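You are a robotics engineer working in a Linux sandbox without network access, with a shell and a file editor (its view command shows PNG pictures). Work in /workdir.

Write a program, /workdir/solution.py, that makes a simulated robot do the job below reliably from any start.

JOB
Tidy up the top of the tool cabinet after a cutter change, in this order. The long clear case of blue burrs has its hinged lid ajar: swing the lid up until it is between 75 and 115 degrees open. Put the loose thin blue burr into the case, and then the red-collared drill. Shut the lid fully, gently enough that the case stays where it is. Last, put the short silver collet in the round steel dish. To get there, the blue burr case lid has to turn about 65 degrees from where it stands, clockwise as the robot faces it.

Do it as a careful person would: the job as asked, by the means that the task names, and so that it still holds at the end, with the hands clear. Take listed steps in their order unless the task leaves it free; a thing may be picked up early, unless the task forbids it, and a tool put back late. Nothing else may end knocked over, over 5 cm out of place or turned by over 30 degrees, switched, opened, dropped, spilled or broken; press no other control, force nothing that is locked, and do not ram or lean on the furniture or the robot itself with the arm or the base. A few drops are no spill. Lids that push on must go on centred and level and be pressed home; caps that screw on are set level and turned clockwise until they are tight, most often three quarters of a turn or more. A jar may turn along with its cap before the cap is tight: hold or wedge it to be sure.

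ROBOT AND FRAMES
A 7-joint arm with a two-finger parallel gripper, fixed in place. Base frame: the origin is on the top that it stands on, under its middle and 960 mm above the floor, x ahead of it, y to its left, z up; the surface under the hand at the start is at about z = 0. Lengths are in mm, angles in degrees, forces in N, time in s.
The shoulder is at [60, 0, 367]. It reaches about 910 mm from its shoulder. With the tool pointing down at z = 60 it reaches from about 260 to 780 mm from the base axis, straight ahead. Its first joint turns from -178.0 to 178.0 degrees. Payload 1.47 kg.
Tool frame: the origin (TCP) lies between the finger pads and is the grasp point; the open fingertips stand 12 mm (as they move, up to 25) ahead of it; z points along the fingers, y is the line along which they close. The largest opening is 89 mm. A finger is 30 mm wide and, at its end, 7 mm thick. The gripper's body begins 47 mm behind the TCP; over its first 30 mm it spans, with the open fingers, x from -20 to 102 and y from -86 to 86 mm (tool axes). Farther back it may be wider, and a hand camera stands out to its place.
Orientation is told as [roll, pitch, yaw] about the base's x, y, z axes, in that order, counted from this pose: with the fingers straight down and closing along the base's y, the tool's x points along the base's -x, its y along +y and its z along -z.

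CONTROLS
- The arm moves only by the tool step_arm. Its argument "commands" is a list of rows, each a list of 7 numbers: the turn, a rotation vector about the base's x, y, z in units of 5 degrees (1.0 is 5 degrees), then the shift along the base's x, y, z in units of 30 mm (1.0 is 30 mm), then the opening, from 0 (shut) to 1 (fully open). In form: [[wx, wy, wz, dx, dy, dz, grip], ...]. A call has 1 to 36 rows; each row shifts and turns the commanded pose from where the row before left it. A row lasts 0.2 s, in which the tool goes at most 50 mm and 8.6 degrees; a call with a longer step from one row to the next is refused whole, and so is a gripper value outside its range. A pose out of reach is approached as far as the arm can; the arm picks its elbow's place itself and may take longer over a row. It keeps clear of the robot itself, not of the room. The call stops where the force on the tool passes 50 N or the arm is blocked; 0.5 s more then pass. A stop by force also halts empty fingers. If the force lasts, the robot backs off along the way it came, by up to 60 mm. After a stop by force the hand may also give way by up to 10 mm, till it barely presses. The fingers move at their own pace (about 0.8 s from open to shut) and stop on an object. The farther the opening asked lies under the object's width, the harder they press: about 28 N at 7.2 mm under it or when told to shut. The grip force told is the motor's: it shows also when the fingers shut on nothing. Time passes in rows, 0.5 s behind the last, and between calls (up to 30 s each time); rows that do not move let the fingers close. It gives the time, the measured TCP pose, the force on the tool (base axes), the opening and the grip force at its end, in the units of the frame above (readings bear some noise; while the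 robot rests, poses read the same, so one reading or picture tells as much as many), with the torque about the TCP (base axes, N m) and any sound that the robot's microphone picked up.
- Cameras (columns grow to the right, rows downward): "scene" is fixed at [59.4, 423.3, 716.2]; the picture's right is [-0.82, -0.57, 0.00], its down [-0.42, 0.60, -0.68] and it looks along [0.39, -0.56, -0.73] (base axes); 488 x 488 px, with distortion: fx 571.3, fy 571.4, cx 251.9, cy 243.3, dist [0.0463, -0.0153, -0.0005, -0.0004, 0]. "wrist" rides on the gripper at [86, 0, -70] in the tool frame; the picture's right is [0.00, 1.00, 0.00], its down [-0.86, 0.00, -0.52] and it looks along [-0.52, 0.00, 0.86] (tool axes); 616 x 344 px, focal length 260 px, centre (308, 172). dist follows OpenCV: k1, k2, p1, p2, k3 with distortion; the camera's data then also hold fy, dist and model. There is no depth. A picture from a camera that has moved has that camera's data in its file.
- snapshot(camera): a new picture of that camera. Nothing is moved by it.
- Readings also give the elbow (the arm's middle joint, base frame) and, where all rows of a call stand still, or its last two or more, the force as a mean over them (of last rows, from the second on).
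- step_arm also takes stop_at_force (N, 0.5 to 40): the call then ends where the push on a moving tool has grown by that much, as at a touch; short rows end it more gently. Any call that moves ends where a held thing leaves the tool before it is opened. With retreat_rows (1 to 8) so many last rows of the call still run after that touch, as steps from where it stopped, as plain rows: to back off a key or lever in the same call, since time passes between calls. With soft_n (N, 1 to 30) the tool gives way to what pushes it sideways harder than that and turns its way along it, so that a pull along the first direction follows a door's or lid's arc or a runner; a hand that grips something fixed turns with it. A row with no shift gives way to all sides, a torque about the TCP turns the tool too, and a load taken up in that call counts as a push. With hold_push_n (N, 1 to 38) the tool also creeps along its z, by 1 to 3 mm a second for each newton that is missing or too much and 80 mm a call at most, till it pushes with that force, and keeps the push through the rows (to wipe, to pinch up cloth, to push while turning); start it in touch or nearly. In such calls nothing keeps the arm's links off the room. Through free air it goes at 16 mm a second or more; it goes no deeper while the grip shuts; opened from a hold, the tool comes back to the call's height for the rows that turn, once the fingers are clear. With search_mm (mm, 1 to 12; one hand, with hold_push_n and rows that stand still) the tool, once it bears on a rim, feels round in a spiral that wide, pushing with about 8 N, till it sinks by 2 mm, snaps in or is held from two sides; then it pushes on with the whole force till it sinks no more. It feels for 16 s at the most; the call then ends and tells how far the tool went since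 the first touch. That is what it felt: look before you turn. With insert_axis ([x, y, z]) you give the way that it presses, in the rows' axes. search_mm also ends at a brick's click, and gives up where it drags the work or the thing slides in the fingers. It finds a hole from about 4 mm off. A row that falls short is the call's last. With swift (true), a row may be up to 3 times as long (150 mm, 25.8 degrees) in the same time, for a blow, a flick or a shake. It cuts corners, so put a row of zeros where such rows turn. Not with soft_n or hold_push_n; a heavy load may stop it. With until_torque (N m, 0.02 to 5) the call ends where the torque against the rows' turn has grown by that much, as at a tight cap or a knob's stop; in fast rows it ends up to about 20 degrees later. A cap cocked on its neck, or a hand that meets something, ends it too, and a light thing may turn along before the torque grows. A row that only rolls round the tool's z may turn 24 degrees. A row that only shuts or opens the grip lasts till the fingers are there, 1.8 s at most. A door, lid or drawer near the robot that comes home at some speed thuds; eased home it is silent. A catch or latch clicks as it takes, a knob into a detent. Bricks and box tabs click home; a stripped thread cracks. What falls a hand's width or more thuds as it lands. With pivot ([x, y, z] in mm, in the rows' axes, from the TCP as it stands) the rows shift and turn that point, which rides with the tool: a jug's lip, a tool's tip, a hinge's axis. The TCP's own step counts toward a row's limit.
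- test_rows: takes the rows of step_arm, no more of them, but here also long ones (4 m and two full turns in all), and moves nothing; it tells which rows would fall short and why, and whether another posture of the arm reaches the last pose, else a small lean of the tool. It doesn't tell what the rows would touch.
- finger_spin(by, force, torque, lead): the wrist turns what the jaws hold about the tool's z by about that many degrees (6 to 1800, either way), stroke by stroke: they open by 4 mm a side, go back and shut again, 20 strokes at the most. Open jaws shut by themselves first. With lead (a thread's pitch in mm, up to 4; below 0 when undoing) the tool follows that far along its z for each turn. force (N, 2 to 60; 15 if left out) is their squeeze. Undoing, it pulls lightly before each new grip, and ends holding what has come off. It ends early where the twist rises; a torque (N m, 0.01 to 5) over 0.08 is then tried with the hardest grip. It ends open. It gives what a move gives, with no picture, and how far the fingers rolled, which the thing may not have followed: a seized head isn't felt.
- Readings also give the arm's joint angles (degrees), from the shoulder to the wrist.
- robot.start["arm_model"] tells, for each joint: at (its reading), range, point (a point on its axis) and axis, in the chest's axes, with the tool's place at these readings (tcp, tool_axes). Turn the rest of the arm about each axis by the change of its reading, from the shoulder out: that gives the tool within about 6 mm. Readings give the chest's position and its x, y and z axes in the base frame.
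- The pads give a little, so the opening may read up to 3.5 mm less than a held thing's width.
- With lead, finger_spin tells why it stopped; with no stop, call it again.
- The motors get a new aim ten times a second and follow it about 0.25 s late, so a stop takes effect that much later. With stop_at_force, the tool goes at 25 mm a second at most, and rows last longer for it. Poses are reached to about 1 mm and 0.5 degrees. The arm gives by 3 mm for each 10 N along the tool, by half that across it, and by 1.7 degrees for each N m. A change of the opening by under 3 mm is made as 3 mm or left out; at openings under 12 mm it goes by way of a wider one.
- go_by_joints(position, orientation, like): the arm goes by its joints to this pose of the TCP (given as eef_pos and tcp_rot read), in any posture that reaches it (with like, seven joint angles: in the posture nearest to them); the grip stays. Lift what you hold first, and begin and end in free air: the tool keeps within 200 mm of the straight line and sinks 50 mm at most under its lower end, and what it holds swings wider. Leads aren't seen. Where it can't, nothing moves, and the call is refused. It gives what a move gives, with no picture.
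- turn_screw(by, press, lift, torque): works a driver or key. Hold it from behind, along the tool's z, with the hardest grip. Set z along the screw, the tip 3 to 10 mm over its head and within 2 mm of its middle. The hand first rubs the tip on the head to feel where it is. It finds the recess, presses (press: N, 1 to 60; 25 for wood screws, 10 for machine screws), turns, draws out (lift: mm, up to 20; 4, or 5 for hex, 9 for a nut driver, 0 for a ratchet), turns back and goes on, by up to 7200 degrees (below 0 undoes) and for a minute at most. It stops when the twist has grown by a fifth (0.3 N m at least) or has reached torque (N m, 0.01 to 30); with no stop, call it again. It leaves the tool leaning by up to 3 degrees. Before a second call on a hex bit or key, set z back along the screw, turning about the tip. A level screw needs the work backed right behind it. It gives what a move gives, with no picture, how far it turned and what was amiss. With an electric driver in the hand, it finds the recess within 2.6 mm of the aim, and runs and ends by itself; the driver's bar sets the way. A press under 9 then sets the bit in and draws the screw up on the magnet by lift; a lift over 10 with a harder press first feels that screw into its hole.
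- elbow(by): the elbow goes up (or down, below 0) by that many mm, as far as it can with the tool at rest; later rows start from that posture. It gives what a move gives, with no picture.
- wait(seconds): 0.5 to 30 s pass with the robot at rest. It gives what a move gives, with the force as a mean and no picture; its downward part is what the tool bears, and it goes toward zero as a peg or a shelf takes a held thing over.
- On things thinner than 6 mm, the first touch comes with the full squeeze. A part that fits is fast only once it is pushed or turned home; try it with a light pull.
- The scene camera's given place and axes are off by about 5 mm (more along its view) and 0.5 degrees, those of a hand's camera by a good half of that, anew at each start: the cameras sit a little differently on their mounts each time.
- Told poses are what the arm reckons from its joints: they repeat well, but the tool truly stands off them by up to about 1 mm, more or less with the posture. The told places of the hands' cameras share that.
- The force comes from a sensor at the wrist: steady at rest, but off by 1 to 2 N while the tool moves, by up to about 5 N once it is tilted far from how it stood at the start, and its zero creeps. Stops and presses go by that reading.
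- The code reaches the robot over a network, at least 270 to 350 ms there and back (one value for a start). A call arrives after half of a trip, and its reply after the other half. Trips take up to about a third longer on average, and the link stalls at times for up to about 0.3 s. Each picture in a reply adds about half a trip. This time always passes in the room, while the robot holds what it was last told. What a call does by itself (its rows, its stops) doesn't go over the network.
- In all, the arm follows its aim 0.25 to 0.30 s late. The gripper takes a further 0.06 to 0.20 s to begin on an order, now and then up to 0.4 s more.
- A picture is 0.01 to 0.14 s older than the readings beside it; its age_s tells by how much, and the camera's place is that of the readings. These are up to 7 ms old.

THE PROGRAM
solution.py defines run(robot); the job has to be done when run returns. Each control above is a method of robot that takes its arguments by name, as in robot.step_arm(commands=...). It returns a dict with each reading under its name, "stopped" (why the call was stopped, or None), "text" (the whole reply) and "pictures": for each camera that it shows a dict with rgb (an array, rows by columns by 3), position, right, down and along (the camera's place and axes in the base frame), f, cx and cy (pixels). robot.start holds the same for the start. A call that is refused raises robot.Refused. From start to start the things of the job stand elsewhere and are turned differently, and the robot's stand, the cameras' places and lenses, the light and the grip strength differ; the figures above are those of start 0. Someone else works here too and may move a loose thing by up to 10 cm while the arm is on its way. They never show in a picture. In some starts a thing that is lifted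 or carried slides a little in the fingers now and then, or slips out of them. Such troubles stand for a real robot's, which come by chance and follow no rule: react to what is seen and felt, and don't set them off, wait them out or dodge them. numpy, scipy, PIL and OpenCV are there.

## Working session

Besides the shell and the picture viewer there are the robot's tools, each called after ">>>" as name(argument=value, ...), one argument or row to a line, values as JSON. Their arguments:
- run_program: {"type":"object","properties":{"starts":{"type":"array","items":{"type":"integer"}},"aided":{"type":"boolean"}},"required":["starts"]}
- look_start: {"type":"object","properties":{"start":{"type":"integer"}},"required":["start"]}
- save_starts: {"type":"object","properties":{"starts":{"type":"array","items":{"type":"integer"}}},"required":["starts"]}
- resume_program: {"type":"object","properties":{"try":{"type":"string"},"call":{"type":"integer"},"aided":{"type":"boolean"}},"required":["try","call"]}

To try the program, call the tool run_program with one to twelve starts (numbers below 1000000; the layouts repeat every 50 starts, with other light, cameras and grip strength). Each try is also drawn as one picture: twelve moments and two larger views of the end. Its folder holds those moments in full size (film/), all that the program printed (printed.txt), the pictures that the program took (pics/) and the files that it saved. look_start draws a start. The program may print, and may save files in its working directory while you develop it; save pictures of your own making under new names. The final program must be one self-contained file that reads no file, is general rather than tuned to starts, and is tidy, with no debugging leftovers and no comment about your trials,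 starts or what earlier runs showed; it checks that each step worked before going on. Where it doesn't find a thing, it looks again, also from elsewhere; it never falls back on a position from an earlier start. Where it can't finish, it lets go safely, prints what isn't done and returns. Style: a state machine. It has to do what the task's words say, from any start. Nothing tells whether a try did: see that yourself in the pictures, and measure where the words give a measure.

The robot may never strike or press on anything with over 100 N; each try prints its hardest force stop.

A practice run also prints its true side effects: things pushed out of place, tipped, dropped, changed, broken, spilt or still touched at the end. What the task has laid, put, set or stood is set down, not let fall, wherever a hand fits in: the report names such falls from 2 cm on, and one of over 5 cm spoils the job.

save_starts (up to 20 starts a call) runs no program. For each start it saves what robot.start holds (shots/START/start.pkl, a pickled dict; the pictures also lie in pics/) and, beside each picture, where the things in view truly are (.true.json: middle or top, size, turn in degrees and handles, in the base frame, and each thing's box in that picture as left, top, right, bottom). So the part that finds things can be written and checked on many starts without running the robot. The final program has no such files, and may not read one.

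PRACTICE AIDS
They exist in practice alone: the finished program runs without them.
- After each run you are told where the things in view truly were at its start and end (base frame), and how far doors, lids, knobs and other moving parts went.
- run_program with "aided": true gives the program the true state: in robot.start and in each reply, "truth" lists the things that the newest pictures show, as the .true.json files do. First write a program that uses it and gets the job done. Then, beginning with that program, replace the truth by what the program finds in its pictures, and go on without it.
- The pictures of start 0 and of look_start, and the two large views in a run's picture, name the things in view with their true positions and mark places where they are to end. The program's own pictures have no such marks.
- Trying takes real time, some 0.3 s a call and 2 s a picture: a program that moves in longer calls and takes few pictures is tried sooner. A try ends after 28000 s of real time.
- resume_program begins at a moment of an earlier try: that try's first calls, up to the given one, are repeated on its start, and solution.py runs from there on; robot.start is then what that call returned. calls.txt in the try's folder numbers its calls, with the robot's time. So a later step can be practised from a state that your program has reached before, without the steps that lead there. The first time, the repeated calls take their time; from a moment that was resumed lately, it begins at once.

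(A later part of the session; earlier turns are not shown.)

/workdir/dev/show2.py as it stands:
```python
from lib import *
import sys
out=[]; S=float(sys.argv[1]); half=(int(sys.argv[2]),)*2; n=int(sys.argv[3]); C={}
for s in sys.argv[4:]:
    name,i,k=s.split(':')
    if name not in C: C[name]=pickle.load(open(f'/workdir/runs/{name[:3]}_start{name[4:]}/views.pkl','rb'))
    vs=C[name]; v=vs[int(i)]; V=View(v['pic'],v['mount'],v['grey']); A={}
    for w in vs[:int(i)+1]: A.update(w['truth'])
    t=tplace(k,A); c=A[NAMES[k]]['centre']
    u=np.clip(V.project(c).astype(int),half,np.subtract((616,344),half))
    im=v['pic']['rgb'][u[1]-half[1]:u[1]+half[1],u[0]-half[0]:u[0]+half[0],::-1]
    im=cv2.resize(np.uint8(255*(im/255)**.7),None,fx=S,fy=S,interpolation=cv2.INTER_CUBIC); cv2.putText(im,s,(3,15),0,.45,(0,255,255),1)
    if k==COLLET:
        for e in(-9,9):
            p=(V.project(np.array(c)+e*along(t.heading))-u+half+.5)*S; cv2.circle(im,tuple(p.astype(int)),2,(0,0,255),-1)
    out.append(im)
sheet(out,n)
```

>>> run_program(
  starts=[39,50,51,52,53,54,55,56,57,58,59,60],
  aided=true,
)

```text
start 39: the program ran to its end; ended at 218 s after 121 calls; force stops 0; side effects: none; picture: runs/031_start39/film.png
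truly, at the start (base frame, mm): blue burr case lid middle [408.0, 190.0, 28.0], turned to 29.9 degrees (shut 0.0, open 175.0); 2.1 mm blue burr middle [430.0, 270.0, 1.0], turned 180.0 degrees; blue burr case middle [401.0, 189.0, 7.0], turned 101.0 degrees; red-collared drill middle [350.0, 270.0, 3.0], turned 180.0 degrees; spare collet middle [350.0, 39.0, 5.0], turned 180.0 degrees; screw dish middle [502.0, 9.0, 11.0], turned -73.0 degrees; 1.8 mm blue burr middle [402.0, 208.0, 7.0], turned 101.0 degrees; 1.7 mm blue burr middle [403.0, 200.0, 7.0], turned 101.0 degrees; 1.6 mm blue burr middle [404.0, 193.0, 7.0], turned 101.0 degrees; 1.5 mm blue burr middle [406.0, 186.0, 7.0], turned 101.0 degrees; top tool cabinet drawer middle [230.0, 219.0, -88.0], slid to 0.0 (shut 0.0, open 375.0); 1.4 mm blue burr middle [407.0, 179.0, 7.0], turned 101.0 degrees; 1.2 mm blue burr middle [408.0, 172.0, 7.0], turned 101.0 degrees; collared gold burr middle [410.0, 164.0, 7.0], turned 101.0 degrees; 1.0 mm blue burr middle [411.0, 157.0, 7.0], turned 101.0 degrees
truly, at the end (base frame, mm): blue burr case lid middle [399.0, 190.0, 15.0], turned to -0.0 degrees (shut 0.0, open 175.0); 2.1 mm blue burr middle [394.0, 215.0, 7.0], turned 100.0 degrees; blue burr case middle [399.0, 190.0, 7.0], turned 100.0 degrees; red-collared drill middle [388.0, 225.0, 9.0], turned 78.0 degrees; spare collet middle [502.0, 12.0, 6.0], turned 176.0 degrees; screw dish middle [502.0, 9.0, 11.0], turned -73.0 degrees; spare nut middle [506.0, 31.0, 4.0], turned -73.0 degrees; spare nut middle [491.0, 27.0, 4.0], turned -33.0 degrees; spare nut middle [521.0, 23.0, 4.0], turned -53.0 degrees; 1.0 mm blue burr middle [410.0, 158.0, 7.0], turned 100.0 degrees; collared gold burr middle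 [408.0, 165.0, 7.0], turned 100.0 degrees; 1.2 mm blue burr middle [407.0, 173.0, 7.0], turned 100.0 degrees; 1.4 mm blue burr middle [406.0, 180.0, 7.0], turned 100.0 degrees; 1.5 mm blue burr middle [404.0, 187.0, 7.0], turned 100.0 degrees; 1.6 mm blue burr middle [403.0, 194.0, 7.0], turned 100.0 degrees; 1.7 mm blue burr middle [401.0, 202.0, 7.0], turned 100.0 degrees
truly, parts that move: blue burr case lid turns from 0 (shut) to 175 (open) degrees: 29.9 at the start, -0 to 102 on the way, -0 at the end; top tool cabinet drawer slides from 0 (shut) to 375 (open) mm: 0 at the start, 0 to 0 on the way, 0 at the end
> survey > open_lid > open_lid > pick:burr > make_room:burr > pick:burr > lay_in_case:burr [hand guess 0.6 seen 0.0/0 true -1.4 z2.1 tilt 90] > check_case:burr [bed (26.0, 3.0) ([25.7, 1.1, 7.0], 90) lid 102] > pick:drill pick: the arm fell short
> recover recover: the arm fell short
> recover > pick:drill > lay_in_case:drill [hand guess 5.5 seen 5.5/0 true 6.8 z3.5 tilt 90] > check_case:drill [bed (35.0, 10.0) ([36.1, 2.2, 9.0], 108) lid 102] > shut_lid > pick:collet > lay_in_dish:collet > check_dish:collet [added 278] Done.

start 50: the program ran to its end; ended at 183 s after 104 calls; force stops 0; side effects: none; picture: runs/031_start50/film.png
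truly, at the start (base frame, mm): blue burr case lid middle [420.0, 77.0, 28.0], turned to 29.9 degrees (shut 0.0, open 175.0); 2.1 mm blue burr middle [430.0, 220.0, 1.0], turned 180.0 degrees; blue burr case middle [417.0, 83.0, 7.0], turned 28.0 degrees; red-collared drill middle [350.0, 220.0, 3.0], turned 180.0 degrees; spare collet middle [350.0, -11.0, 5.0], turned 180.0 degrees; screw dish middle [487.0, -110.0, 11.0], turned -12.0 degrees; spare nut middle [465.0, -111.0, 4.0], turned 28.0 degrees; spare nut middle [484.0, -87.0, 4.0], turned 8.0 degrees; spare nut middle [470.0, -96.0, 4.0], turned -12.0 degrees; 1.4 mm blue burr middle [409.0, 74.0, 7.0], turned 28.0 degrees; 1.2 mm blue burr middle [403.0, 71.0, 7.0], turned 28.0 degrees; 1.5 mm blue burr middle [416.0, 78.0, 7.0], turned 28.0 degrees; collared gold burr middle [396.0, 67.0, 7.0], turned 28.0 degrees; 1.6 mm blue burr middle [422.0, 81.0, 7.0], turned 28.0 degrees; 1.0 mm blue burr middle [390.0, 64.0, 7.0], turned 28.0 degrees; 1.7 mm blue burr middle [429.0, 84.0, 7.0], turned 28.0 degrees
truly, at the end (base frame, mm): blue burr case lid middle [418.0, 82.0, 15.0], turned to -0.0 degrees (shut 0.0, open 175.0); 2.1 mm blue burr middle [442.0, 99.0, 9.0], turned 28.0 degrees; blue burr case middle [418.0, 81.0, 7.0], turned 28.0 degrees; red-collared drill middle [448.0, 102.0, 9.0], turned 5.0 degrees; spare collet middle [488.0, -110.0, 6.0], turned 169.0 degrees; screw dish middle [487.0, -110.0, 11.0], turned -12.0 degrees; spare nut middle [484.0, -87.0, 4.0], turned 8.0 degrees; spare nut middle [470.0, -96.0, 4.0], turned -12.0 degrees; spare nut middle [465.0, -111.0, 4.0], turned 28.0 degrees; collared gold burr middle [397.0, 66.0, 7.0], turned 28.0 degrees; 1.0 mm blue burr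 middle [391.0, 63.0, 7.0], turned 28.0 degrees; 1.2 mm blue burr middle [404.0, 69.0, 7.0], turned 28.0 degrees; 1.4 mm blue burr middle [410.0, 73.0, 7.0], turned 28.0 degrees; 1.5 mm blue burr middle [417.0, 76.0, 7.0], turned 28.0 degrees; 1.6 mm blue burr middle [424.0, 79.0, 7.0], turned 28.0 degrees; 1.7 mm blue burr middle [430.0, 83.0, 7.0], turned 28.0 degrees
truly, parts that move: blue burr case lid turns from 0 (shut) to 175 (open) degrees: 29.9 at the start, -0 to 104.1 on the way, -0 at the end; top tool cabinet drawer slides from 0 (shut) to 375 (open) mm: 0 at the start, 0 to 0 on the way, 0 at the end
> survey [scene burr None] [scene burr None] > open_lid > open_lid > pick:burr [scene burr None] > lay_in_case:burr [hand guess 0.4 seen 0.4/0 true 0.8 z1.5 tilt 90] > check_case:burr [bed (28.0, 3.0) ([28.6, 0.6, 9.0], 110) lid 104] > pick:drill > lay_in_case:drill [hand guess -5.5 seen -6.4/0 true -6.2 z4.2 tilt 89] > check_case:drill [bed (36.0, 13.0) ([36.3, 2.2, 9.0], 108) lid 104] > shut_lid > pick:collet > lay_in_dish:collet > check_dish:collet [added 262] Done.

start 51: the program ran to its end; ended at 181 s after 99 calls; force stops 0; side effects: none; picture: runs/031_start51/film.png
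truly, at the start (base frame, mm): blue burr case lid middle [395.0, 175.0, 28.0], turned to 29.9 degrees (shut 0.0, open 175.0); 2.1 mm blue burr middle [430.0, 270.0, 1.0], turned 180.0 degrees; blue burr case middle [393.0, 181.0, 7.0], turned 21.0 degrees; red-collared drill middle [350.0, 270.0, 3.0], turned 180.0 degrees; spare collet middle [350.0, 39.0, 5.0], turned 180.0 degrees; screw dish middle [463.0, -39.0, 11.0], turned -128.0 degrees; spare nut middle [485.0, -46.0, 4.0], turned -108.0 degrees; spare nut middle [483.0, -29.0, 4.0], turned -128.0 degrees; spare nut middle [472.0, -19.0, 4.0], turned -88.0 degrees; 1.0 mm blue burr middle [364.0, 165.0, 7.0], turned 21.0 degrees; collared gold burr middle [371.0, 168.0, 7.0], turned 21.0 degrees; 1.2 mm blue burr middle [377.0, 170.0, 7.0], turned 21.0 degrees; 1.4 mm blue burr middle [384.0, 173.0, 7.0], turned 21.0 degrees; 1.5 mm blue burr middle [391.0, 176.0, 7.0], turned 21.0 degrees; 1.6 mm blue burr middle [398.0, 178.0, 7.0], turned 21.0 degrees; 1.7 mm blue burr middle [405.0, 181.0, 7.0], turned 21.0 degrees
truly, at the end (base frame, mm): blue burr case lid middle [395.0, 179.0, 15.0], turned to -0.0 degrees (shut 0.0, open 175.0); 2.1 mm blue burr middle [417.0, 190.0, 7.0], turned 24.0 degrees; blue burr case middle [395.0, 179.0, 7.0], turned 22.0 degrees; red-collared drill middle [425.0, 193.0, 8.0], turned -6.0 degrees; spare collet middle [465.0, -39.0, 6.0], turned 175.0 degrees; screw dish middle [463.0, -39.0, 11.0], turned -128.0 degrees; spare nut middle [472.0, -19.0, 4.0], turned -88.0 degrees; spare nut middle [483.0, -29.0, 4.0], turned -128.0 degrees; spare nut middle [485.0, -46.0, 4.0], turned -108.0 degrees; 1.2 mm blue burr middle [379.0, 168.0, 7.0], turned 22.0 degrees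; 1.4 mm blue burr middle [386.0, 171.0, 7.0], turned 22.0 degrees; collared gold burr middle [372.0, 166.0, 7.0], turned 22.0 degrees; 1.5 mm blue burr middle [393.0, 174.0, 7.0], turned 22.0 degrees; 1.0 mm blue burr middle [365.0, 163.0, 7.0], turned 22.0 degrees; 1.6 mm blue burr middle [400.0, 176.0, 7.0], turned 22.0 degrees; 1.7 mm blue burr middle [406.0, 179.0, 7.0], turned 22.0 degrees
truly, parts that move: blue burr case lid turns from 0 (shut) to 175 (open) degrees: 29.9 at the start, -0 to 101.1 on the way, -0 at the end; top tool cabinet drawer slides from 0 (shut) to 375 (open) mm: 0 at the start, 0 to 0 on the way, 0 at the end
> survey > open_lid > open_lid > pick:burr > lay_in_case:burr [hand guess 0.2 seen 0.2/0 true 0.4 z1.9 tilt 90] > check_case:burr [bed (25.0, 5.0) ([25.8, 3.0, 7.0], 90) lid 101] > pick:drill > lay_in_case:drill [hand guess -6.1 seen -6.9/0 true -7.2 z3.6 tilt 89] > check_case:drill [bed (33.0, 13.0) ([34.0, 2.0, 8.0], 106) lid 101] > shut_lid > pick:collet > lay_in_dish:collet > check_dish:collet [added 280] Done.

start 52: the program ran to its end; ended at 233 s after 133 calls; force stops 0; side effects: none; picture: runs/031_start52/film.png
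truly, at the start (base frame, mm): blue burr case lid middle [337.0, 182.0, 28.0], turned to 29.9 degrees (shut 0.0, open 175.0); 2.1 mm blue burr middle [380.0, 270.0, 1.0], turned 180.0 degrees; blue burr case middle [332.0, 177.0, 7.0], turned 135.0 degrees; red-collared drill middle [300.0, 270.0, 3.0], turned 180.0 degrees; spare collet middle [300.0, 39.0, 5.0], turned 180.0 degrees; screw dish middle [290.0, -38.0, 11.0], turned 179.0 degrees; 1.8 mm blue burr middle [322.0, 193.0, 7.0], turned 135.0 degrees; 1.7 mm blue burr middle [327.0, 188.0, 7.0], turned 135.0 degrees; 1.6 mm blue burr middle [332.0, 182.0, 7.0], turned 135.0 degrees; 1.5 mm blue burr middle [337.0, 177.0, 7.0], turned 135.0 degrees; 1.4 mm blue burr middle [343.0, 172.0, 7.0], turned 135.0 degrees; 1.2 mm blue burr middle [348.0, 167.0, 7.0], turned 135.0 degrees; collared gold burr middle [353.0, 161.0, 7.0], turned 135.0 degrees; 1.0 mm blue burr middle [358.0, 156.0, 7.0], turned 135.0 degrees; top tool cabinet drawer middle [180.0, 219.0, -88.0], slid to 0.0 (shut 0.0, open 375.0)
truly, at the end (base frame, mm): blue burr case lid middle [334.0, 178.0, 15.0], turned to -0.0 degrees (shut 0.0, open 175.0); 2.1 mm blue burr middle [316.0, 196.0, 7.0], turned 135.0 degrees; blue burr case middle [334.0, 178.0, 7.0], turned 134.0 degrees; red-collared drill middle [311.0, 204.0, 10.0], turned 124.0 degrees; spare collet middle [293.0, -31.0, 6.0], turned 81.0 degrees; screw dish middle [290.0, -38.0, 11.0], turned 179.0 degrees; spare nut middle [311.0, -33.0, 4.0], turned -141.0 degrees; spare nut middle [310.0, -48.0, 4.0], turned 179.0 degrees; spare nut middle [298.0, -60.0, 4.0], turned -161.0 degrees; 1.0 mm blue burr middle [360.0, 158.0, 7.0], turned 134.0 degrees; collared gold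 burr middle [355.0, 163.0, 7.0], turned 134.0 degrees; 1.2 mm blue burr middle [350.0, 168.0, 7.0], turned 134.0 degrees; 1.4 mm blue burr middle [345.0, 173.0, 7.0], turned 134.0 degrees; 1.5 mm blue burr middle [340.0, 179.0, 7.0], turned 134.0 degrees; 1.6 mm blue burr middle [334.0, 184.0, 7.0], turned 134.0 degrees; 1.7 mm blue burr middle [329.0, 189.0, 7.0], turned 134.0 degrees
truly, parts that move: blue burr case lid turns from 0 (shut) to 175 (open) degrees: 29.9 at the start, -0 to 103.7 on the way, -0 at the end; top tool cabinet drawer slides from 0 (shut) to 375 (open) mm: 0 at the start, 0 to 0 on the way, 0 at the end
> survey > open_lid > open_lid > pick:burr > pick:burr > make_room:burr > pick:burr > lay_in_case:burr [hand guess -0.5 seen -1.8/0 true -2.9 z1.4 tilt 90] > check_case:burr [bed (25.5, 3.0) ([25.5, 0.0, 7.0], 90) lid 103] > pick:drill > lay_in_case:drill [hand guess 5.2 seen 5.8/0 true 5.3 z3.6 tilt 89] > check_case:drill [bed (34.0, 9.0) ([33.9, -1.4, 10.0], 95) lid 104] > shut_lid > pick:collet > lay_in_dish:collet > check_dish:collet [added 302] Done.

start 53: the program ran to its end; ended at 232 s after 139 calls; force stops 0; side effects: none; picture: runs/031_start53/film.png
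truly, at the start (base frame, mm): blue burr case lid middle [419.0, 151.0, 28.0], turned to 29.9 degrees (shut 0.0, open 175.0); 2.1 mm blue burr middle [430.0, 220.0, 1.0], turned 180.0 degrees; blue burr case middle [412.0, 152.0, 7.0], turned 86.0 degrees; red-collared drill middle [350.0, 220.0, 3.0], turned 180.0 degrees; spare collet middle [350.0, -11.0, 5.0], turned 180.0 degrees; screw dish middle [518.0, -67.0, 11.0], turned 151.0 degrees; 1.0 mm blue burr middle [414.0, 119.0, 7.0], turned 86.0 degrees; collared gold burr middle [414.0, 126.0, 7.0], turned 86.0 degrees; 1.2 mm blue burr middle [415.0, 133.0, 7.0], turned 86.0 degrees; 1.4 mm blue burr middle [415.0, 141.0, 7.0], turned 86.0 degrees; 1.5 mm blue burr middle [416.0, 148.0, 7.0], turned 86.0 degrees; 1.6 mm blue burr middle [416.0, 155.0, 7.0], turned 86.0 degrees; 1.7 mm blue burr middle [417.0, 163.0, 7.0], turned 86.0 degrees; 1.8 mm blue burr middle [417.0, 170.0, 7.0], turned 86.0 degrees; spare nut middle [539.0, -73.0, 4.0], turned -169.0 degrees; spare nut middle [514.0, -90.0, 4.0], turned 171.0 degrees
truly, at the end (base frame, mm): blue burr case lid middle [415.0, 152.0, 15.0], turned to -0.0 degrees (shut 0.0, open 175.0); 2.1 mm blue burr middle [416.0, 178.0, 7.0], turned 85.0 degrees; blue burr case middle [416.0, 152.0, 7.0], turned 86.0 degrees; red-collared drill middle [413.0, 183.0, 8.0], turned 54.0 degrees; spare collet middle [519.0, -66.0, 6.0], turned -126.0 degrees; screw dish middle [518.0, -67.0, 11.0], turned 151.0 degrees; spare nut middle [539.0, -73.0, 4.0], turned -169.0 degrees; spare nut middle [531.0, -86.0, 4.0], turned 151.0 degrees; spare nut middle [514.0, -90.0, 4.0], turned 171.0 degrees; 1.0 mm blue burr middle [417.0, 119.0, 7.0], turned 86.0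 degrees; collared gold burr middle [418.0, 126.0, 7.0], turned 86.0 degrees; 1.2 mm blue burr middle [418.0, 133.0, 7.0], turned 86.0 degrees; 1.4 mm blue burr middle [419.0, 141.0, 7.0], turned 86.0 degrees; 1.5 mm blue burr middle [419.0, 148.0, 7.0], turned 86.0 degrees; 1.6 mm blue burr middle [420.0, 155.0, 7.0], turned 86.0 degrees; 1.7 mm blue burr middle [420.0, 163.0, 7.0], turned 86.0 degrees
truly, parts that move: blue burr case lid turns from 0 (shut) to 175 (open) degrees: 29.9 at the start, -0 to 101 on the way, -0 at the end; top tool cabinet drawer slides from 0 (shut) to 375 (open) mm: 0 at the start, 0 to 0 on the way, 0 at the end; second tool cabinet drawer slides from 0 (shut) to 375 (open) mm: 0 at the start, 0 to 0 on the way, 0 at the end
> survey > open_lid > open_lid > pick:burr > make_room:burr > pick:burr > make_room:burr > pick:burr > lay_in_case:burr [hand guess 0.5 seen -0.2/0 true -0.1 z1.8 tilt 90] > check_case:burr [bed (25.5, 3.0) ([26.0, 0.8, 7.0], 90) lid 102] > pick:drill > lay_in_case:drill [hand guess 5.6 seen 5.1/0 true 6.9 z4.6 tilt 90] > check_case:drill [bed (31.0, 10.0) ([30.9, 2.2, 9.0], 108) lid 101] > shut_lid > pick:collet [32 no glint] > pick:collet > lay_in_dish:collet > check_dish:collet [added 250] Done.

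start 54: the program ran to its end; ended at 187 s after 109 calls; force stops 0; side effects: none; picture: runs/031_start54/film.png
truly, at the start (base frame, mm): blue burr case lid middle [185.0, -386.0, 28.0], turned to 29.9 degrees (shut 0.0, open 175.0); 2.1 mm blue burr middle [270.0, -430.0, 1.0], turned 90.0 degrees; blue burr case middle [189.0, -381.0, 7.0], turned -40.0 degrees; red-collared drill middle [270.0, -350.0, 3.0], turned 90.0 degrees; spare collet middle [39.0, -350.0, 5.0], turned 90.0 degrees; screw dish middle [79.0, -223.0, 11.0], turned -71.0 degrees; 1.6 mm blue burr middle [189.0, -386.0, 7.0], turned -40.0 degrees; 1.7 mm blue burr middle [195.0, -391.0, 7.0], turned -40.0 degrees; 1.5 mm blue burr middle [184.0, -382.0, 7.0], turned -40.0 degrees; 1.8 mm blue burr middle [201.0, -396.0, 7.0], turned -40.0 degrees; 1.4 mm blue burr middle [178.0, -377.0, 7.0], turned -40.0 degrees; 1.2 mm blue burr middle [173.0, -372.0, 7.0], turned -40.0 degrees; collared gold burr middle [167.0, -368.0, 7.0], turned -40.0 degrees; 1.0 mm blue burr middle [161.0, -363.0, 7.0], turned -40.0 degrees; spare nut middle [97.0, -208.0, 4.0], turned -51.0 degrees; spare nut middle [67.0, -205.0, 4.0], turned -31.0 degrees
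truly, at the end (base frame, mm): blue burr case lid middle [188.0, -383.0, 15.0], turned to -0.0 degrees (shut 0.0, open 175.0); 2.1 mm blue burr middle [209.0, -398.0, 7.0], turned -39.0 degrees; blue burr case middle [188.0, -384.0, 7.0], turned -40.0 degrees; red-collared drill middle [215.0, -403.0, 8.0], turned -68.0 degrees; spare collet middle [78.0, -223.0, 6.0], turned -175.0 degrees; screw dish middle [79.0, -223.0, 11.0], turned -71.0 degrees; spare nut middle [97.0, -208.0, 4.0], turned -51.0 degrees; spare nut middle [67.0, -205.0, 4.0], turned -31.0 degrees; spare nut middle [82.0, -201.0, 4.0], turned -71.0 degrees; 1.0 mm blue burr middle [160.0, -366.0, 7.0], turned -40.0 degrees; collared gold burr middle [165.0, -371.0, 7.0], turned -40.0 degrees; 1.2 mm blue burr middle [171.0, -375.0, 7.0], turned -40.0 degrees; 1.4 mm blue burr middle [177.0, -380.0, 7.0], turned -40.0 degrees; 1.5 mm blue burr middle [182.0, -385.0, 7.0], turned -40.0 degrees; 1.6 mm blue burr middle [188.0, -389.0, 7.0], turned -40.0 degrees; 1.7 mm blue burr middle [194.0, -394.0, 7.0], turned -40.0 degrees
truly, parts that move: blue burr case lid turns from 0 (shut) to 175 (open) degrees: 29.9 at the start, -0 to 103.3 on the way, -0 at the end; top tool cabinet drawer slides from 0 (shut) to 375 (open) mm: 0 at the start, 0 to 0 on the way, 0 at the end
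> survey > open_lid > open_lid > pick:burr > pick:burr > lay_in_case:burr [hand guess -6.4 seen -8.0/0 true -8.9 z1.9 tilt 90] > check_case:burr [bed (25.5, 5.0) ([25.7, 2.0, 7.0], 90) lid 104] > pick:drill > lay_in_case:drill [hand guess -4.7 seen -5.1/0 true -3.4 z4.2 tilt 90] > check_case:drill [bed (34.0, 12.0) ([32.8, 1.4, 8.0], 105) lid 103] > shut_lid > pick:collet > lay_in_dish:collet > check_dish:collet [added 415] Done.

start 55: the program ran to its end; ended at 180 s after 99 calls; force stops 0; side effects: none; picture: runs/031_start55/film.png
truly, at the start (base frame, mm): blue burr case lid middle [340.0, 177.0, 28.0], turned to 29.9 degrees (shut 0.0, open 175.0); 2.1 mm blue burr middle [380.0, 270.0, 1.0], turned 180.0 degrees; blue burr case middle [347.0, 178.0, 7.0], turned -84.0 degrees; red-collared drill middle [300.0, 270.0, 3.0], turned 180.0 degrees; spare collet middle [300.0, 39.0, 5.0], turned 180.0 degrees; screw dish middle [383.0, -24.0, 11.0], turned 66.0 degrees; collared gold burr middle [340.0, 203.0, 7.0], turned -84.0 degrees; 1.2 mm blue burr middle [341.0, 196.0, 7.0], turned -84.0 degrees; 1.0 mm blue burr middle [340.0, 210.0, 7.0], turned -84.0 degrees; 1.4 mm blue burr middle [342.0, 188.0, 7.0], turned -84.0 degrees; 1.5 mm blue burr middle [343.0, 181.0, 7.0], turned -84.0 degrees; 1.6 mm blue burr middle [343.0, 174.0, 7.0], turned -84.0 degrees; 1.7 mm blue burr middle [344.0, 166.0, 7.0], turned -84.0 degrees; 1.8 mm blue burr middle [345.0, 159.0, 7.0], turned -84.0 degrees; spare nut middle [360.0, -22.0, 4.0], turned 86.0 degrees; spare nut middle [366.0, -38.0, 4.0], turned 66.0 degrees
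truly, at the end (base frame, mm): blue burr case lid middle [345.0, 177.0, 15.0], turned to -0.0 degrees (shut 0.0, open 175.0); 2.1 mm blue burr middle [350.0, 152.0, 7.0], turned -84.0 degrees; blue burr case middle [344.0, 177.0, 7.0], turned -85.0 degrees; red-collared drill middle [350.0, 144.0, 8.0], turned 87.0 degrees; spare collet middle [386.0, -23.0, 6.0], turned 172.0 degrees; screw dish middle [383.0, -24.0, 11.0], turned 66.0 degrees; spare nut middle [379.0, -45.0, 4.0], turned 106.0 degrees; spare nut middle [366.0, -38.0, 4.0], turned 66.0 degrees; spare nut middle [360.0, -22.0, 4.0], turned 86.0 degrees; 1.8 mm blue burr middle [342.0, 159.0, 7.0], turned -85.0 degrees; 1.7 mm blue burr middle [341.0, 166.0, 7.0], turned -85.0 degrees; 1.6 mm blue burr middle [341.0, 173.0, 7.0], turned -85.0 degrees; 1.5 mm blue burr middle [340.0, 181.0, 7.0], turned -85.0 degrees; 1.4 mm blue burr middle [339.0, 188.0, 7.0], turned -85.0 degrees; 1.2 mm blue burr middle [339.0, 195.0, 7.0], turned -85.0 degrees; collared gold burr middle [338.0, 203.0, 7.0], turned -85.0 degrees
truly, parts that move: blue burr case lid turns from 0 (shut) to 175 (open) degrees: 29.9 at the start, -0 to 101.3 on the way, -0 at the end; top tool cabinet drawer slides from 0 (shut) to 375 (open) mm: 0 at the start, 0 to 0 on the way, 0 at the end; second tool cabinet drawer slides from 0 (shut) to 375 (open) mm: 0 at the start, 0 to 0 on the way, 0 at the end
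> survey > open_lid > open_lid > pick:burr > lay_in_case:burr [hand guess 0.7 seen -0.8/0 true -1.6 z1.6 tilt 90] > check_case:burr [bed (25.5, 6.0) ([25.4, 3.8, 7.0], 90) lid 102] > pick:drill > lay_in_case:drill [hand guess -5.8 seen -8.2/0 true -8.8 z6.0 tilt 90] > check_case:drill [bed (34.5, 13.0) ([33.4, 3.1, 8.0], 105) lid 101] > shut_lid > pick:collet > lay_in_dish:collet > check_dish:collet [added 251] Done.

start 56: the program ran to its end; ended at 293 s after 171 calls; force stops 0; side effects: none; picture: runs/031_start56/film.png
truly, at the start (base frame, mm): blue burr case lid middle [410.0, 184.0, 28.0], turned to 29.9 degrees (shut 0.0, open 175.0); 2.1 mm blue burr middle [430.0, 270.0, 1.0], turned 180.0 degrees; blue burr case middle [406.0, 179.0, 7.0], turned 147.0 degrees; red-collared drill middle [350.0, 270.0, 3.0], turned 180.0 degrees; spare collet middle [350.0, 39.0, 5.0], turned 180.0 degrees; screw dish middle [444.0, -57.0, 11.0], turned 122.0 degrees; 1.8 mm blue burr middle [393.0, 192.0, 7.0], turned 147.0 degrees; 1.7 mm blue burr middle [399.0, 188.0, 7.0], turned 147.0 degrees; 1.6 mm blue burr middle [405.0, 184.0, 7.0], turned 147.0 degrees; 1.5 mm blue burr middle [411.0, 180.0, 7.0], turned 147.0 degrees; 1.4 mm blue burr middle [417.0, 176.0, 7.0], turned 147.0 degrees; 1.2 mm blue burr middle [424.0, 172.0, 7.0], turned 147.0 degrees; collared gold burr middle [430.0, 168.0, 7.0], turned 147.0 degrees; 1.0 mm blue burr middle [436.0, 164.0, 7.0], turned 147.0 degrees; top tool cabinet drawer middle [230.0, 219.0, -88.0], slid to 0.0 (shut 0.0, open 375.0)
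truly, at the end (base frame, mm): blue burr case lid middle [408.0, 182.0, 15.0], turned to -0.0 degrees (shut 0.0, open 175.0); 2.1 mm blue burr middle [384.0, 194.0, 7.0], turned -35.0 degrees; blue burr case middle [408.0, 182.0, 7.0], turned 147.0 degrees; red-collared drill middle [379.0, 199.0, 8.0], turned 120.0 degrees; spare collet middle [444.0, -60.0, 6.0], turned 171.0 degrees; screw dish middle [444.0, -57.0, 11.0], turned 122.0 degrees; spare nut middle [459.0, -72.0, 4.0], turned 162.0 degrees; spare nut middle [446.0, -79.0, 4.0], turned 122.0 degrees; spare nut middle [430.0, -76.0, 4.0], turned 142.0 degrees; 1.0 mm blue burr middle [438.0, 168.0, 7.0], turned 147.0 degrees; collared gold burr middle [432.0, 172.0, 7.0], turned 147.0 degrees; 1.2 mm blue burr middle [426.0, 176.0, 7.0], turned 147.0 degrees; 1.4 mm blue burr middle [420.0, 180.0, 7.0], turned 147.0 degrees; 1.5 mm blue burr middle [413.0, 184.0, 7.0], turned 147.0 degrees; 1.6 mm blue burr middle [407.0, 188.0, 7.0], turned 147.0 degrees; 1.7 mm blue burr middle [401.0, 192.0, 7.0], turned 147.0 degrees
truly, parts that move: blue burr case lid turns from 0 (shut) to 175 (open) degrees: 29.9 at the start, -0 to 101.1 on the way, -0 at the end; top tool cabinet drawer slides from 0 (shut) to 375 (open) mm: 0 at the start, 0 to 0 on the way, 0 at the end
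> survey > open_lid > open_lid > pick:burr > make_room:burr > pick:burr > make_room:burr > pick:burr > make_room:burr > pick:burr > make_room:burr > pick:burr > make_room:burr > pick:burr > lay_in_case:burr [hand guess -0.7 seen -0.2/0 true -0.6 z1.6 tilt 90] > check_case:burr [bed (26.0, 6.0) ([26.1, 3.8, 7.0], 90) lid 101] > pick:drill > lay_in_case:drill [hand guess 5.2 seen 5.3/0 true 5.1 z2.9 tilt 90] > check_case:drill [bed (33.0, 10.0) ([33.0, 2.4, 8.0], 106) lid 101] > shut_lid > pick:collet > lay_in_dish:collet > check_dish:collet [added 281] Done.

start 57: the program ran to its end; ended at 175 s after 99 calls; force stops 0; side effects: none; picture: runs/031_start57/film.png
truly, at the start (base frame, mm): blue burr case lid middle [404.0, 184.0, 28.0], turned to 29.9 degrees (shut 0.0, open 175.0); 2.1 mm blue burr middle [430.0, 270.0, 1.0], turned 180.0 degrees; blue burr case middle [410.0, 181.0, 7.0], turned -114.0 degrees; red-collared drill middle [350.0, 270.0, 3.0], turned 180.0 degrees; spare collet middle [350.0, 39.0, 5.0], turned 180.0 degrees; screw dish middle [502.0, 31.0, 11.0], turned 157.0 degrees; 1.4 mm blue burr middle [411.0, 193.0, 7.0], turned -114.0 degrees; 1.5 mm blue burr middle [408.0, 186.0, 7.0], turned -114.0 degrees; 1.2 mm blue burr middle [414.0, 199.0, 7.0], turned -114.0 degrees; 1.6 mm blue burr middle [405.0, 179.0, 7.0], turned -114.0 degrees; collared gold burr middle [417.0, 206.0, 7.0], turned -114.0 degrees; 1.7 mm blue burr middle [402.0, 172.0, 7.0], turned -114.0 degrees; 1.0 mm blue burr middle [420.0, 213.0, 7.0], turned -114.0 degrees; 1.8 mm blue burr middle [399.0, 166.0, 7.0], turned -114.0 degrees; top tool cabinet drawer middle [230.0, 219.0, -88.0], slid to 0.0 (shut 0.0, open 375.0)
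truly, at the end (base frame, mm): blue burr case lid middle [408.0, 182.0, 15.0], turned to -0.0 degrees (shut 0.0, open 175.0); 2.1 mm blue burr middle [398.0, 158.0, 7.0], turned -115.0 degrees; blue burr case middle [408.0, 182.0, 7.0], turned -114.0 degrees; red-collared drill middle [396.0, 151.0, 8.0], turned -144.0 degrees; spare collet middle [501.0, 31.0, 6.0], turned -174.0 degrees; screw dish middle [502.0, 31.0, 11.0], turned 157.0 degrees; spare nut middle [501.0, 7.0, 4.0], turned 177.0 degrees; spare nut middle [523.0, 27.0, 4.0], turned -163.0 degrees; spare nut middle [516.0, 14.0, 4.0], turned 157.0 degrees; 1.8 mm blue burr middle [397.0, 167.0, 7.0], turned -114.0 degrees; 1.7 mm blue burr middle [400.0, 174.0, 7.0], turned -114.0 degrees; 1.6 mm blue burr middle [403.0, 181.0, 7.0], turned -114.0 degrees; 1.5 mm blue burr middle [406.0, 187.0, 7.0], turned -114.0 degrees; 1.4 mm blue burr middle [409.0, 194.0, 7.0], turned -114.0 degrees; 1.2 mm blue burr middle [412.0, 201.0, 7.0], turned -114.0 degrees; collared gold burr middle [415.0, 207.0, 7.0], turned -114.0 degrees
truly, parts that move: blue burr case lid turns from 0 (shut) to 175 (open) degrees: 29.9 at the start, -0 to 101.1 on the way, -0 at the end; top tool cabinet drawer slides from 0 (shut) to 375 (open) mm: 0 at the start, 0 to 0 on the way, 0 at the end; second tool cabinet drawer slides from 0 (shut) to 375 (open) mm: 0 at the start, 0 to 0 on the way, 0 at the end
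> survey > open_lid > open_lid > pick:burr > lay_in_case:burr [hand guess -7.6 seen -9.0/0 true -7.1 z1.7 tilt 90] > check_case:burr [bed (26.0, 3.0) ([26.0, 0.6, 7.0], 90) lid 101] > pick:drill > lay_in_case:drill [hand guess -6.0 seen -6.8/0 true -6.9 z3.8 tilt 90] > check_case:drill [bed (33.5, 13.0) ([33.2, 1.6, 8.0], 106) lid 101] > shut_lid > pick:collet > lay_in_dish:collet > check_dish:collet [added 303] Done.

start 58: the program ran to its end; ended at 183 s after 100 calls; force stops 0; side effects: none; picture: runs/031_start58/film.png
truly, at the start (base frame, mm): blue burr case lid middle [392.0, 132.0, 28.0], turned to 29.9 degrees (shut 0.0, open 175.0); 2.1 mm blue burr middle [430.0, 270.0, 1.0], turned 180.0 degrees; blue burr case middle [388.0, 127.0, 7.0], turned 141.0 degrees; red-collared drill middle [350.0, 270.0, 3.0], turned 180.0 degrees; spare collet middle [350.0, 39.0, 5.0], turned 180.0 degrees; screw dish middle [509.0, 131.0, 11.0], turned 70.0 degrees; spare nut middle [506.0, 109.0, 4.0], turned 110.0 degrees; spare nut middle [493.0, 115.0, 4.0], turned 70.0 degrees; spare nut middle [486.0, 131.0, 4.0], turned 90.0 degrees; 1.0 mm blue burr middle [416.0, 109.0, 7.0], turned 141.0 degrees; collared gold burr middle [410.0, 114.0, 7.0], turned 141.0 degrees; 1.2 mm blue burr middle [405.0, 118.0, 7.0], turned 141.0 degrees; 1.4 mm blue burr middle [399.0, 123.0, 7.0], turned 141.0 degrees; 1.5 mm blue burr middle [393.0, 128.0, 7.0], turned 141.0 degrees; 1.6 mm blue burr middle [388.0, 132.0, 7.0], turned 141.0 degrees; 1.7 mm blue burr middle [382.0, 137.0, 7.0], turned 141.0 degrees
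truly, at the end (base frame, mm): blue burr case lid middle [390.0, 128.0, 15.0], turned to -0.0 degrees (shut 0.0, open 175.0); 2.1 mm blue burr middle [370.0, 145.0, 7.0], turned 139.0 degrees; blue burr case middle [390.0, 129.0, 7.0], turned 141.0 degrees; red-collared drill middle [362.0, 148.0, 8.0], turned 114.0 degrees; spare collet middle [511.0, 133.0, 6.0], turned -163.0 degrees; screw dish middle [509.0, 131.0, 11.0], turned 70.0 degrees; spare nut middle [506.0, 109.0, 4.0], turned 110.0 degrees; spare nut middle [493.0, 115.0, 4.0], turned 70.0 degrees; spare nut middle [486.0, 131.0, 4.0], turned 90.0 degrees; 1.0 mm blue burr middle [418.0, 111.0, 7.0], turned 141.0 degrees; collared gold burr middle [412.0, 116.0, 7.0], turned 141.0 degrees; 1.2 mm blue burr middle [407.0, 120.0, 7.0], turned 141.0 degrees; 1.4 mm blue burr middle [401.0, 125.0, 7.0], turned 141.0 degrees; 1.5 mm blue burr middle [395.0, 130.0, 7.0], turned 141.0 degrees; 1.6 mm blue burr middle [390.0, 134.0, 7.0], turned 141.0 degrees; 1.7 mm blue burr middle [384.0, 139.0, 7.0], turned 141.0 degrees
truly, parts that move: blue burr case lid turns from 0 (shut) to 175 (open) degrees: 29.9 at the start, -0 to 104.3 on the way, -0 at the end; top tool cabinet drawer slides from 0 (shut) to 375 (open) mm: 0 at the start, 0 to 0 on the way, 0 at the end
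> survey > open_lid > open_lid > pick:burr > lay_in_case:burr [hand guess -1.1 seen -3.5/0 true -4.4 z1.8 tilt 90] > check_case:burr [bed (26.0, 2.0) ([26.2, -0.6, 7.0], 90) lid 104] > pick:drill > lay_in_case:drill [hand guess 5.1 seen 5.7/0 true 4.8 z4.4 tilt 92] > check_case:drill [bed (33.0, 9.0) ([34.3, 2.1, 8.0], 105) lid 107] > shut_lid > pick:collet > lay_in_dish:collet > check_dish:collet [added 195] Done.

start 59: the program ran to its end; ended at 181 s after 100 calls; force stops 0; side effects: none; picture: runs/031_start59/film.png
truly, at the start (base frame, mm): blue burr case lid middle [350.0, 142.0, 28.0], turned to 29.9 degrees (shut 0.0, open 175.0); 2.1 mm blue burr middle [380.0, 270.0, 1.0], turned 180.0 degrees; blue burr case middle [350.0, 149.0, 7.0], turned 0.0 degrees; red-collared drill middle [300.0, 270.0, 3.0], turned 180.0 degrees; spare collet middle [300.0, 39.0, 5.0], turned 180.0 degrees; screw dish middle [197.0, -49.0, 11.0], turned 149.0 degrees; 1.8 mm blue burr middle [368.0, 145.0, 7.0], turned 0.0 degrees; 1.7 mm blue burr middle [361.0, 145.0, 7.0], turned 0.0 degrees; 1.6 mm blue burr middle [354.0, 145.0, 7.0], turned 0.0 degrees; 1.5 mm blue burr middle [346.0, 145.0, 7.0], turned 0.0 degrees; 1.4 mm blue burr middle [339.0, 145.0, 7.0], turned 0.0 degrees; 1.2 mm blue burr middle [332.0, 145.0, 7.0], turned 0.0 degrees; collared gold burr middle [324.0, 145.0, 7.0], turned 0.0 degrees; 1.0 mm blue burr middle [317.0, 145.0, 7.0], turned 0.0 degrees
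truly, at the end (base frame, mm): blue burr case lid middle [350.0, 146.0, 15.0], turned to 0.0 degrees (shut 0.0, open 175.0); 2.1 mm blue burr middle [376.0, 146.0, 7.0], turned -1.0 degrees; blue burr case middle [350.0, 146.0, 7.0], turned -1.0 degrees; red-collared drill middle [385.0, 151.0, 8.0], turned -25.0 degrees; spare collet middle [197.0, -51.0, 6.0], turned 72.0 degrees; screw dish middle [197.0, -49.0, 11.0], turned 149.0 degrees; spare nut middle [218.0, -56.0, 4.0], turned -171.0 degrees; spare nut middle [209.0, -68.0, 4.0], turned 149.0 degrees; spare nut middle [192.0, -72.0, 4.0], turned 169.0 degrees; 1.0 mm blue burr middle [317.0, 142.0, 7.0], turned 0.0 degrees; collared gold burr middle [324.0, 142.0, 7.0], turned 0.0 degrees; 1.2 mm blue burr middle [332.0, 142.0, 7.0], turned 0.0 degrees; 1.4 mm blue burr middle [339.0, 142.0, 7.0], turned -1.0 degrees; 1.5 mm blue burr middle [346.0, 142.0, 7.0], turned -1.0 degrees; 1.6 mm blue burr middle [354.0, 142.0, 7.0], turned -1.0 degrees; 1.7 mm blue burr middle [361.0, 142.0, 7.0], turned 0.0 degrees
truly, parts that move: blue burr case lid turns from 0 (shut) to 175 (open) degrees: 29.9 at the start, -0 to 104.5 on the way, 0 at the end; top tool cabinet drawer slides from 0 (shut) to 375 (open) mm: 0 at the start, 0 to 0 on the way, 0 at the end
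> survey > open_lid > open_lid > pick:burr > lay_in_case:burr [hand guess 0.7 seen 2.8/0 true 0.6 z1.6 tilt 90] > check_case:burr [bed (25.5, 2.0) ([26.0, 0.0, 7.0], 90) lid 105] > pick:drill > lay_in_case:drill [hand guess -4.9 seen -5.2/0 true -5.8 z3.8 tilt 90] > check_case:drill [bed (35.0, 12.0) ([36.0, 1.0, 9.0], 108) lid 105] > shut_lid > pick:collet > lay_in_dish:collet > check_dish:collet [added 334] Done.

start 60: the program ran to its end; ended at 183 s after 100 calls; force stops 0; side effects: none; picture: runs/031_start60/film.png
truly, at the start (base frame, mm): blue burr case lid middle [387.0, 128.0, 28.0], turned to 29.9 degrees (shut 0.0, open 175.0); 2.1 mm blue burr middle [430.0, 220.0, 1.0], turned 180.0 degrees; blue burr case middle [383.0, 123.0, 7.0], turned 142.0 degrees; red-collared drill middle [350.0, 220.0, 3.0], turned -180.0 degrees; spare collet middle [350.0, -11.0, 5.0], turned -180.0 degrees; screw dish middle [465.0, 1.0, 11.0], turned -152.0 degrees; 1.4 mm blue burr middle [394.0, 119.0, 7.0], turned 142.0 degrees; 1.5 mm blue burr middle [388.0, 124.0, 7.0], turned 142.0 degrees; 1.2 mm blue burr middle [400.0, 115.0, 7.0], turned 142.0 degrees; 1.6 mm blue burr middle [383.0, 128.0, 7.0], turned 142.0 degrees; collared gold burr middle [406.0, 110.0, 7.0], turned 142.0 degrees; 1.7 mm blue burr middle [377.0, 133.0, 7.0], turned 142.0 degrees; 1.0 mm blue burr middle [412.0, 106.0, 7.0], turned 142.0 degrees; 1.8 mm blue burr middle [371.0, 137.0, 7.0], turned 142.0 degrees; spare nut middle [481.0, 15.0, 4.0], turned -112.0 degrees; spare nut middle [487.0, 1.0, 4.0], turned -152.0 degrees
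truly, at the end (base frame, mm): blue burr case lid middle [386.0, 126.0, 15.0], turned to -0.0 degrees (shut 0.0, open 175.0); 2.1 mm blue burr middle [365.0, 142.0, 7.0], turned 142.0 degrees; blue burr case middle [386.0, 127.0, 7.0], turned 142.0 degrees; red-collared drill middle [354.0, 145.0, 9.0], turned 123.0 degrees; spare collet middle [459.0, 0.0, 6.0], turned -177.0 degrees; screw dish middle [465.0, 1.0, 11.0], turned -152.0 degrees; spare nut middle [481.0, 15.0, 4.0], turned -112.0 degrees; spare nut middle [487.0, 1.0, 4.0], turned -152.0 degrees; spare nut middle [482.0, -15.0, 4.0], turned -132.0 degrees; 1.0 mm blue burr middle [415.0, 110.0, 7.0], turned 142.0 degrees; collared gold burr middle [409.0, 114.0, 7.0], turned 142.0 degrees; 1.2 mm blue burr middle [403.0, 119.0, 7.0], turned 142.0 degrees; 1.4 mm blue burr middle [397.0, 123.0, 7.0], turned 142.0 degrees; 1.5 mm blue burr middle [391.0, 128.0, 7.0], turned 142.0 degrees; 1.6 mm blue burr middle [385.0, 132.0, 7.0], turned 142.0 degrees; 1.7 mm blue burr middle [380.0, 137.0, 7.0], turned 142.0 degrees
truly, parts that move: blue burr case lid turns from 0 (shut) to 175 (open) degrees: 29.9 at the start, -0 to 103.1 on the way, -0 at the end; top tool cabinet drawer slides from 0 (shut) to 375 (open) mm: 0 at the start, 0 to 0 on the way, 0 at the end
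> survey > open_lid > open_lid > pick:burr > lay_in_case:burr [hand guess -5.9 seen -7.0/0 true -5.1 z2.8 tilt 90] > check_case:burr [bed (26.0, 3.0) ([25.8, 1.1, 7.0], 90) lid 103] > pick:drill > lay_in_case:drill [hand guess 5.0 seen 5.5/0 true 5.5 z4.1 tilt 89] > check_case:drill [bed (34.0, 11.0) ([36.1, 4.1, 9.0], 107) lid 103] > shut_lid > pick:collet > lay_in_dish:collet > check_dish:collet [added 634] Done.
```

```bash
cd /workdir && grep -n -B4 -A5 "recover" runs/031_start39/log.txt | cut -c1-250 | head -20; grep "make_room" runs/031_start56/log.txt | grep -v snapshot | awk '/ 2  \[|2.5 |5.0 /' | cut -c1-130; cd dev; python3 show2.py 4 55 4 031_56:7:burr 031_56:9:burr 031_56:12:burr 031_56:15:burr 031_56:18:burr 031_56:21:burr 031_50:14:burr 031_50:20:burr
```

```text
55-55 check_case:burr snapshot {'camera': 'wrist'}
56-56 pick:drill step 3  [350.5, 270.7, 129.6] [0, 0, -69] F [0.0, -0.4, 0.2] gap 88.8 J [85, 46, -60, 115, -127, -51, 64] 103.3  
57-57 pick:drill snapshot {'camera': 'wrist'}
58-58 pick:drill step 26  [348.5, 274.2, 113.0] [0, 0, 164] F [-0.2, 0.2, 0.2] gap 22.1 J [97, 88, -88, 118, -90, -87, 175] 108.2  
59:59 recover:drill step 6  [349.2, 272.3, 210.7] [0, 0, 164] F [-0.1, 0.0, 0.0] gap 22.1 J [97, 82, -99, 116, -100, -94, 175] 110.3  
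60:60 recover:drill step 1  [348.6, 271.0, 229.6] [-1, 0, 164] F [0.2, 0.2, -0.1] gap 22.1 J [97, 79, -100, 116, -103, -94, 175] 111.6  
61:61 recover:drill go_b 0  [409.2, 194.7, 229.4] [0, 0, -151] F [0.2, -0.4, 0.2] gap 22.1 J [35, -5, -6, 140, -1, 44, 0] 116.8  
62-62 pick:drill step 4  [349.6, 271.9, 129.9] [0, 0, -137] F [-0.1, 0.0, -0.2] gap 88.8 J [41, 9, 1, 144, 0, 26, 0] 118.6  
63-63 pick:drill snapshot {'camera': 'wrist'}
64-64 pick:drill step 17  [351.9, 276.4, 104.8] [0, 0, 90] F [0.1, 0.2, 0.1] gap 21.6 J [56, 14, -11, 143, 8, 22, 127] 123.5  
65-65 pick:drill snapshot {'camera': 'wrist'}
66-66 pick:drill step 3  [351.0, 277.2, 64.2] [0, 0, 90] F [0.4, 0.0, 0.5] gap 21.6 J [54, 22, -8, 142, 12, 16, 125] 125.5  
25 make_room:burr step 7 2.5 [430.3, 269.5, 30.2] [0, 0, -90] F [0.5, -0.2, 0.3] gap 16.0 J [28, 34, 6, 128, -12, 17, -44] 56.2  
26 make_room:burr step 8 2.5 [430.8, 269.5, 26.0] [0, 0, -90] F [0.1, -0.3, 0.4] gap 16.0 J [28, 34, 6, 128, -12, 17, -44] 58.0 st
28 make_room:burr step 2  [433.1, 270.9, 27.5] [0, 0, -90] F [0.9, -0.6, 9.1] gap 0.0 J [28, 34, 6, 128, -13, 17, -44] 61.1  
29 make_room:burr step 2  [432.9, 270.9, 27.8] [0, 0, -90] F [0.2, 0.0, 0.0] gap 13.9 J [28, 34, 6, 128, -13, 17, -44] 63.2  
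38 make_room:burr step 2  [431.4, 269.1, 50.3] [0, 0, -92] F [0.1, -0.2, 0.3] gap 16.0 J [26, 30, 8, 129, -11, 20, -44] 74.6  
39 make_room:burr step 7 2.5 [431.6, 269.2, 31.2] [0, 0, -92] F [0.3, 0.1, 0.1] gap 16.0 J [26, 34, 7, 128, -12, 17, -43] 76.9  
40 make_room:burr step 8 2.5 [431.4, 269.8, 26.0] [0, 0, -91] F [0.0, 0.3, 0.5] gap 16.0 J [27, 35, 7, 128, -13, 17, -43] 78.9 sto
42 make_room:burr step 2  [433.0, 270.5, 27.4] [0, 0, -92] F [-0.3, -1.0, 10.0] gap 0.0 J [27, 34, 6, 128, -13, 17, -42] 81.9  
43 make_room:burr step 2  [432.9, 270.4, 27.6] [0, 0, -92] F [0.2, 0.1, 0.2] gap 13.9 J [27, 34, 6, 128, -13, 17, -42] 83.8  
52 make_room:burr step 2  [433.2, 269.2, 50.3] [0, 0, -89] F [0.0, -0.1, 0.2] gap 16.0 J [24, 31, 9, 129, -13, 20, -45] 95.2  
53 make_room:burr step 7 2.5 [432.4, 269.8, 31.6] [0, 0, -89] F [0.3, -0.2, 0.0] gap 16.0 J [25, 34, 8, 128, -14, 18, -44] 97.5  
54 make_room:burr step 8 2.5 [433.1, 269.6, 26.1] [0, 0, -89] F [0.1, -0.2, 0.9] gap 16.0 J [25, 35, 8, 127, -15, 17, -44] 99.5 st
56 make_room:burr step 2  [433.8, 270.5, 27.4] [0, 0, -89] F [-1.1, -1.1, 9.7] gap 0.0 J [26, 35, 7, 127, -15, 17, -44] 102.2  
57 make_room:burr step 2  [433.9, 270.5, 27.6] [0, 0, -89] F [0.3, 0.1, 0.1] gap 13.9 J [26, 35, 7, 128, -15, 17, -44] 104.3  
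66 make_room:burr step 2  [432.2, 275.9, 50.0] [0, 0, -86] F [0.4, -0.1, 0.0] gap 15.6 J [24, 31, 10, 128, -15, 21, -45] 115.9  
67 make_room:burr step 7 2.5 [432.5, 276.5, 31.2] [0, 0, -86] F [0.2, 0.0, 0.1] gap 15.6 J [25, 34, 9, 127, -16, 19, -44] 118.1  
68 make_room:burr step 8 2.5 [432.3, 276.4, 26.3] [0, 0, -86] F [-0.2, -0.3, 0.9] gap 15.6 J [25, 35, 8, 127, -16, 18, -44] 120.1 
70 make_room:burr step 2  [433.9, 277.3, 27.4] [0, 0, -86] F [-1.6, -1.2, 9.9] gap 0.0 J [25, 35, 8, 126, -16, 18, -44] 123.3  
71 make_room:burr step 2  [433.8, 277.3, 27.7] [0, 0, -86] F [0.2, 0.0, 0.0] gap 13.9 J [25, 35, 9, 126, -16, 18, -44] 125.4  
78 make_room:burr step 3  [434.1, 270.8, 64.7] [0, 0, -87] F [0.0, -0.3, -0.1] gap 16.3 J [22, 29, 11, 129, -15, 22, -45] 135.0  
80 make_room:burr step 2  [434.6, 270.6, 50.0] [0, 0, -87] F [0.2, -0.6, 0.2] gap 16.3 J [23, 31, 10, 128, -16, 20, -45] 136.8  
81 make_room:burr step 7 2.5 [434.0, 270.3, 30.8] [0, 0, -87] F [0.4, -0.2, 0.2] gap 16.3 J [24, 34, 9, 127, -17, 18, -44] 139.1  
82 make_room:burr step 8 2.5 [434.1, 270.4, 26.1] [0, 0, -87] F [0.1, -0.3, 0.7] gap 16.3 J [24, 35, 9, 127, -17, 17, -44] 141.1 s
84 make_room:burr step 2  [434.4, 271.2, 25.4] [0, 0, -87] F [-0.9, -0.8, 6.5] gap 2.7 J [24, 35, 9, 127, -17, 17, -43] 144.1  
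85 make_room:burr step 2  [433.9, 270.2, 27.3] [0, 0, -87] F [0.3, -0.3, -0.3] gap 2.7 J [24, 35, 9, 127, -17, 18, -44] 145.4  
86 make_room:burr step 23 5.0 [443.7, 274.9, 27.3] [0, 0, -42] F [0.3, -0.1, -0.3] gap 2.7 J [14, 37, 17, 124, -31, 21, -79] 151.5
87 make_room:burr step 2  [443.6, 274.8, 27.3] [0, 0, -42] F [0.3, -0.1, -0.1] gap 13.9 J [14, 37, 17, 124, -31, 21, -79] 152.9  
```

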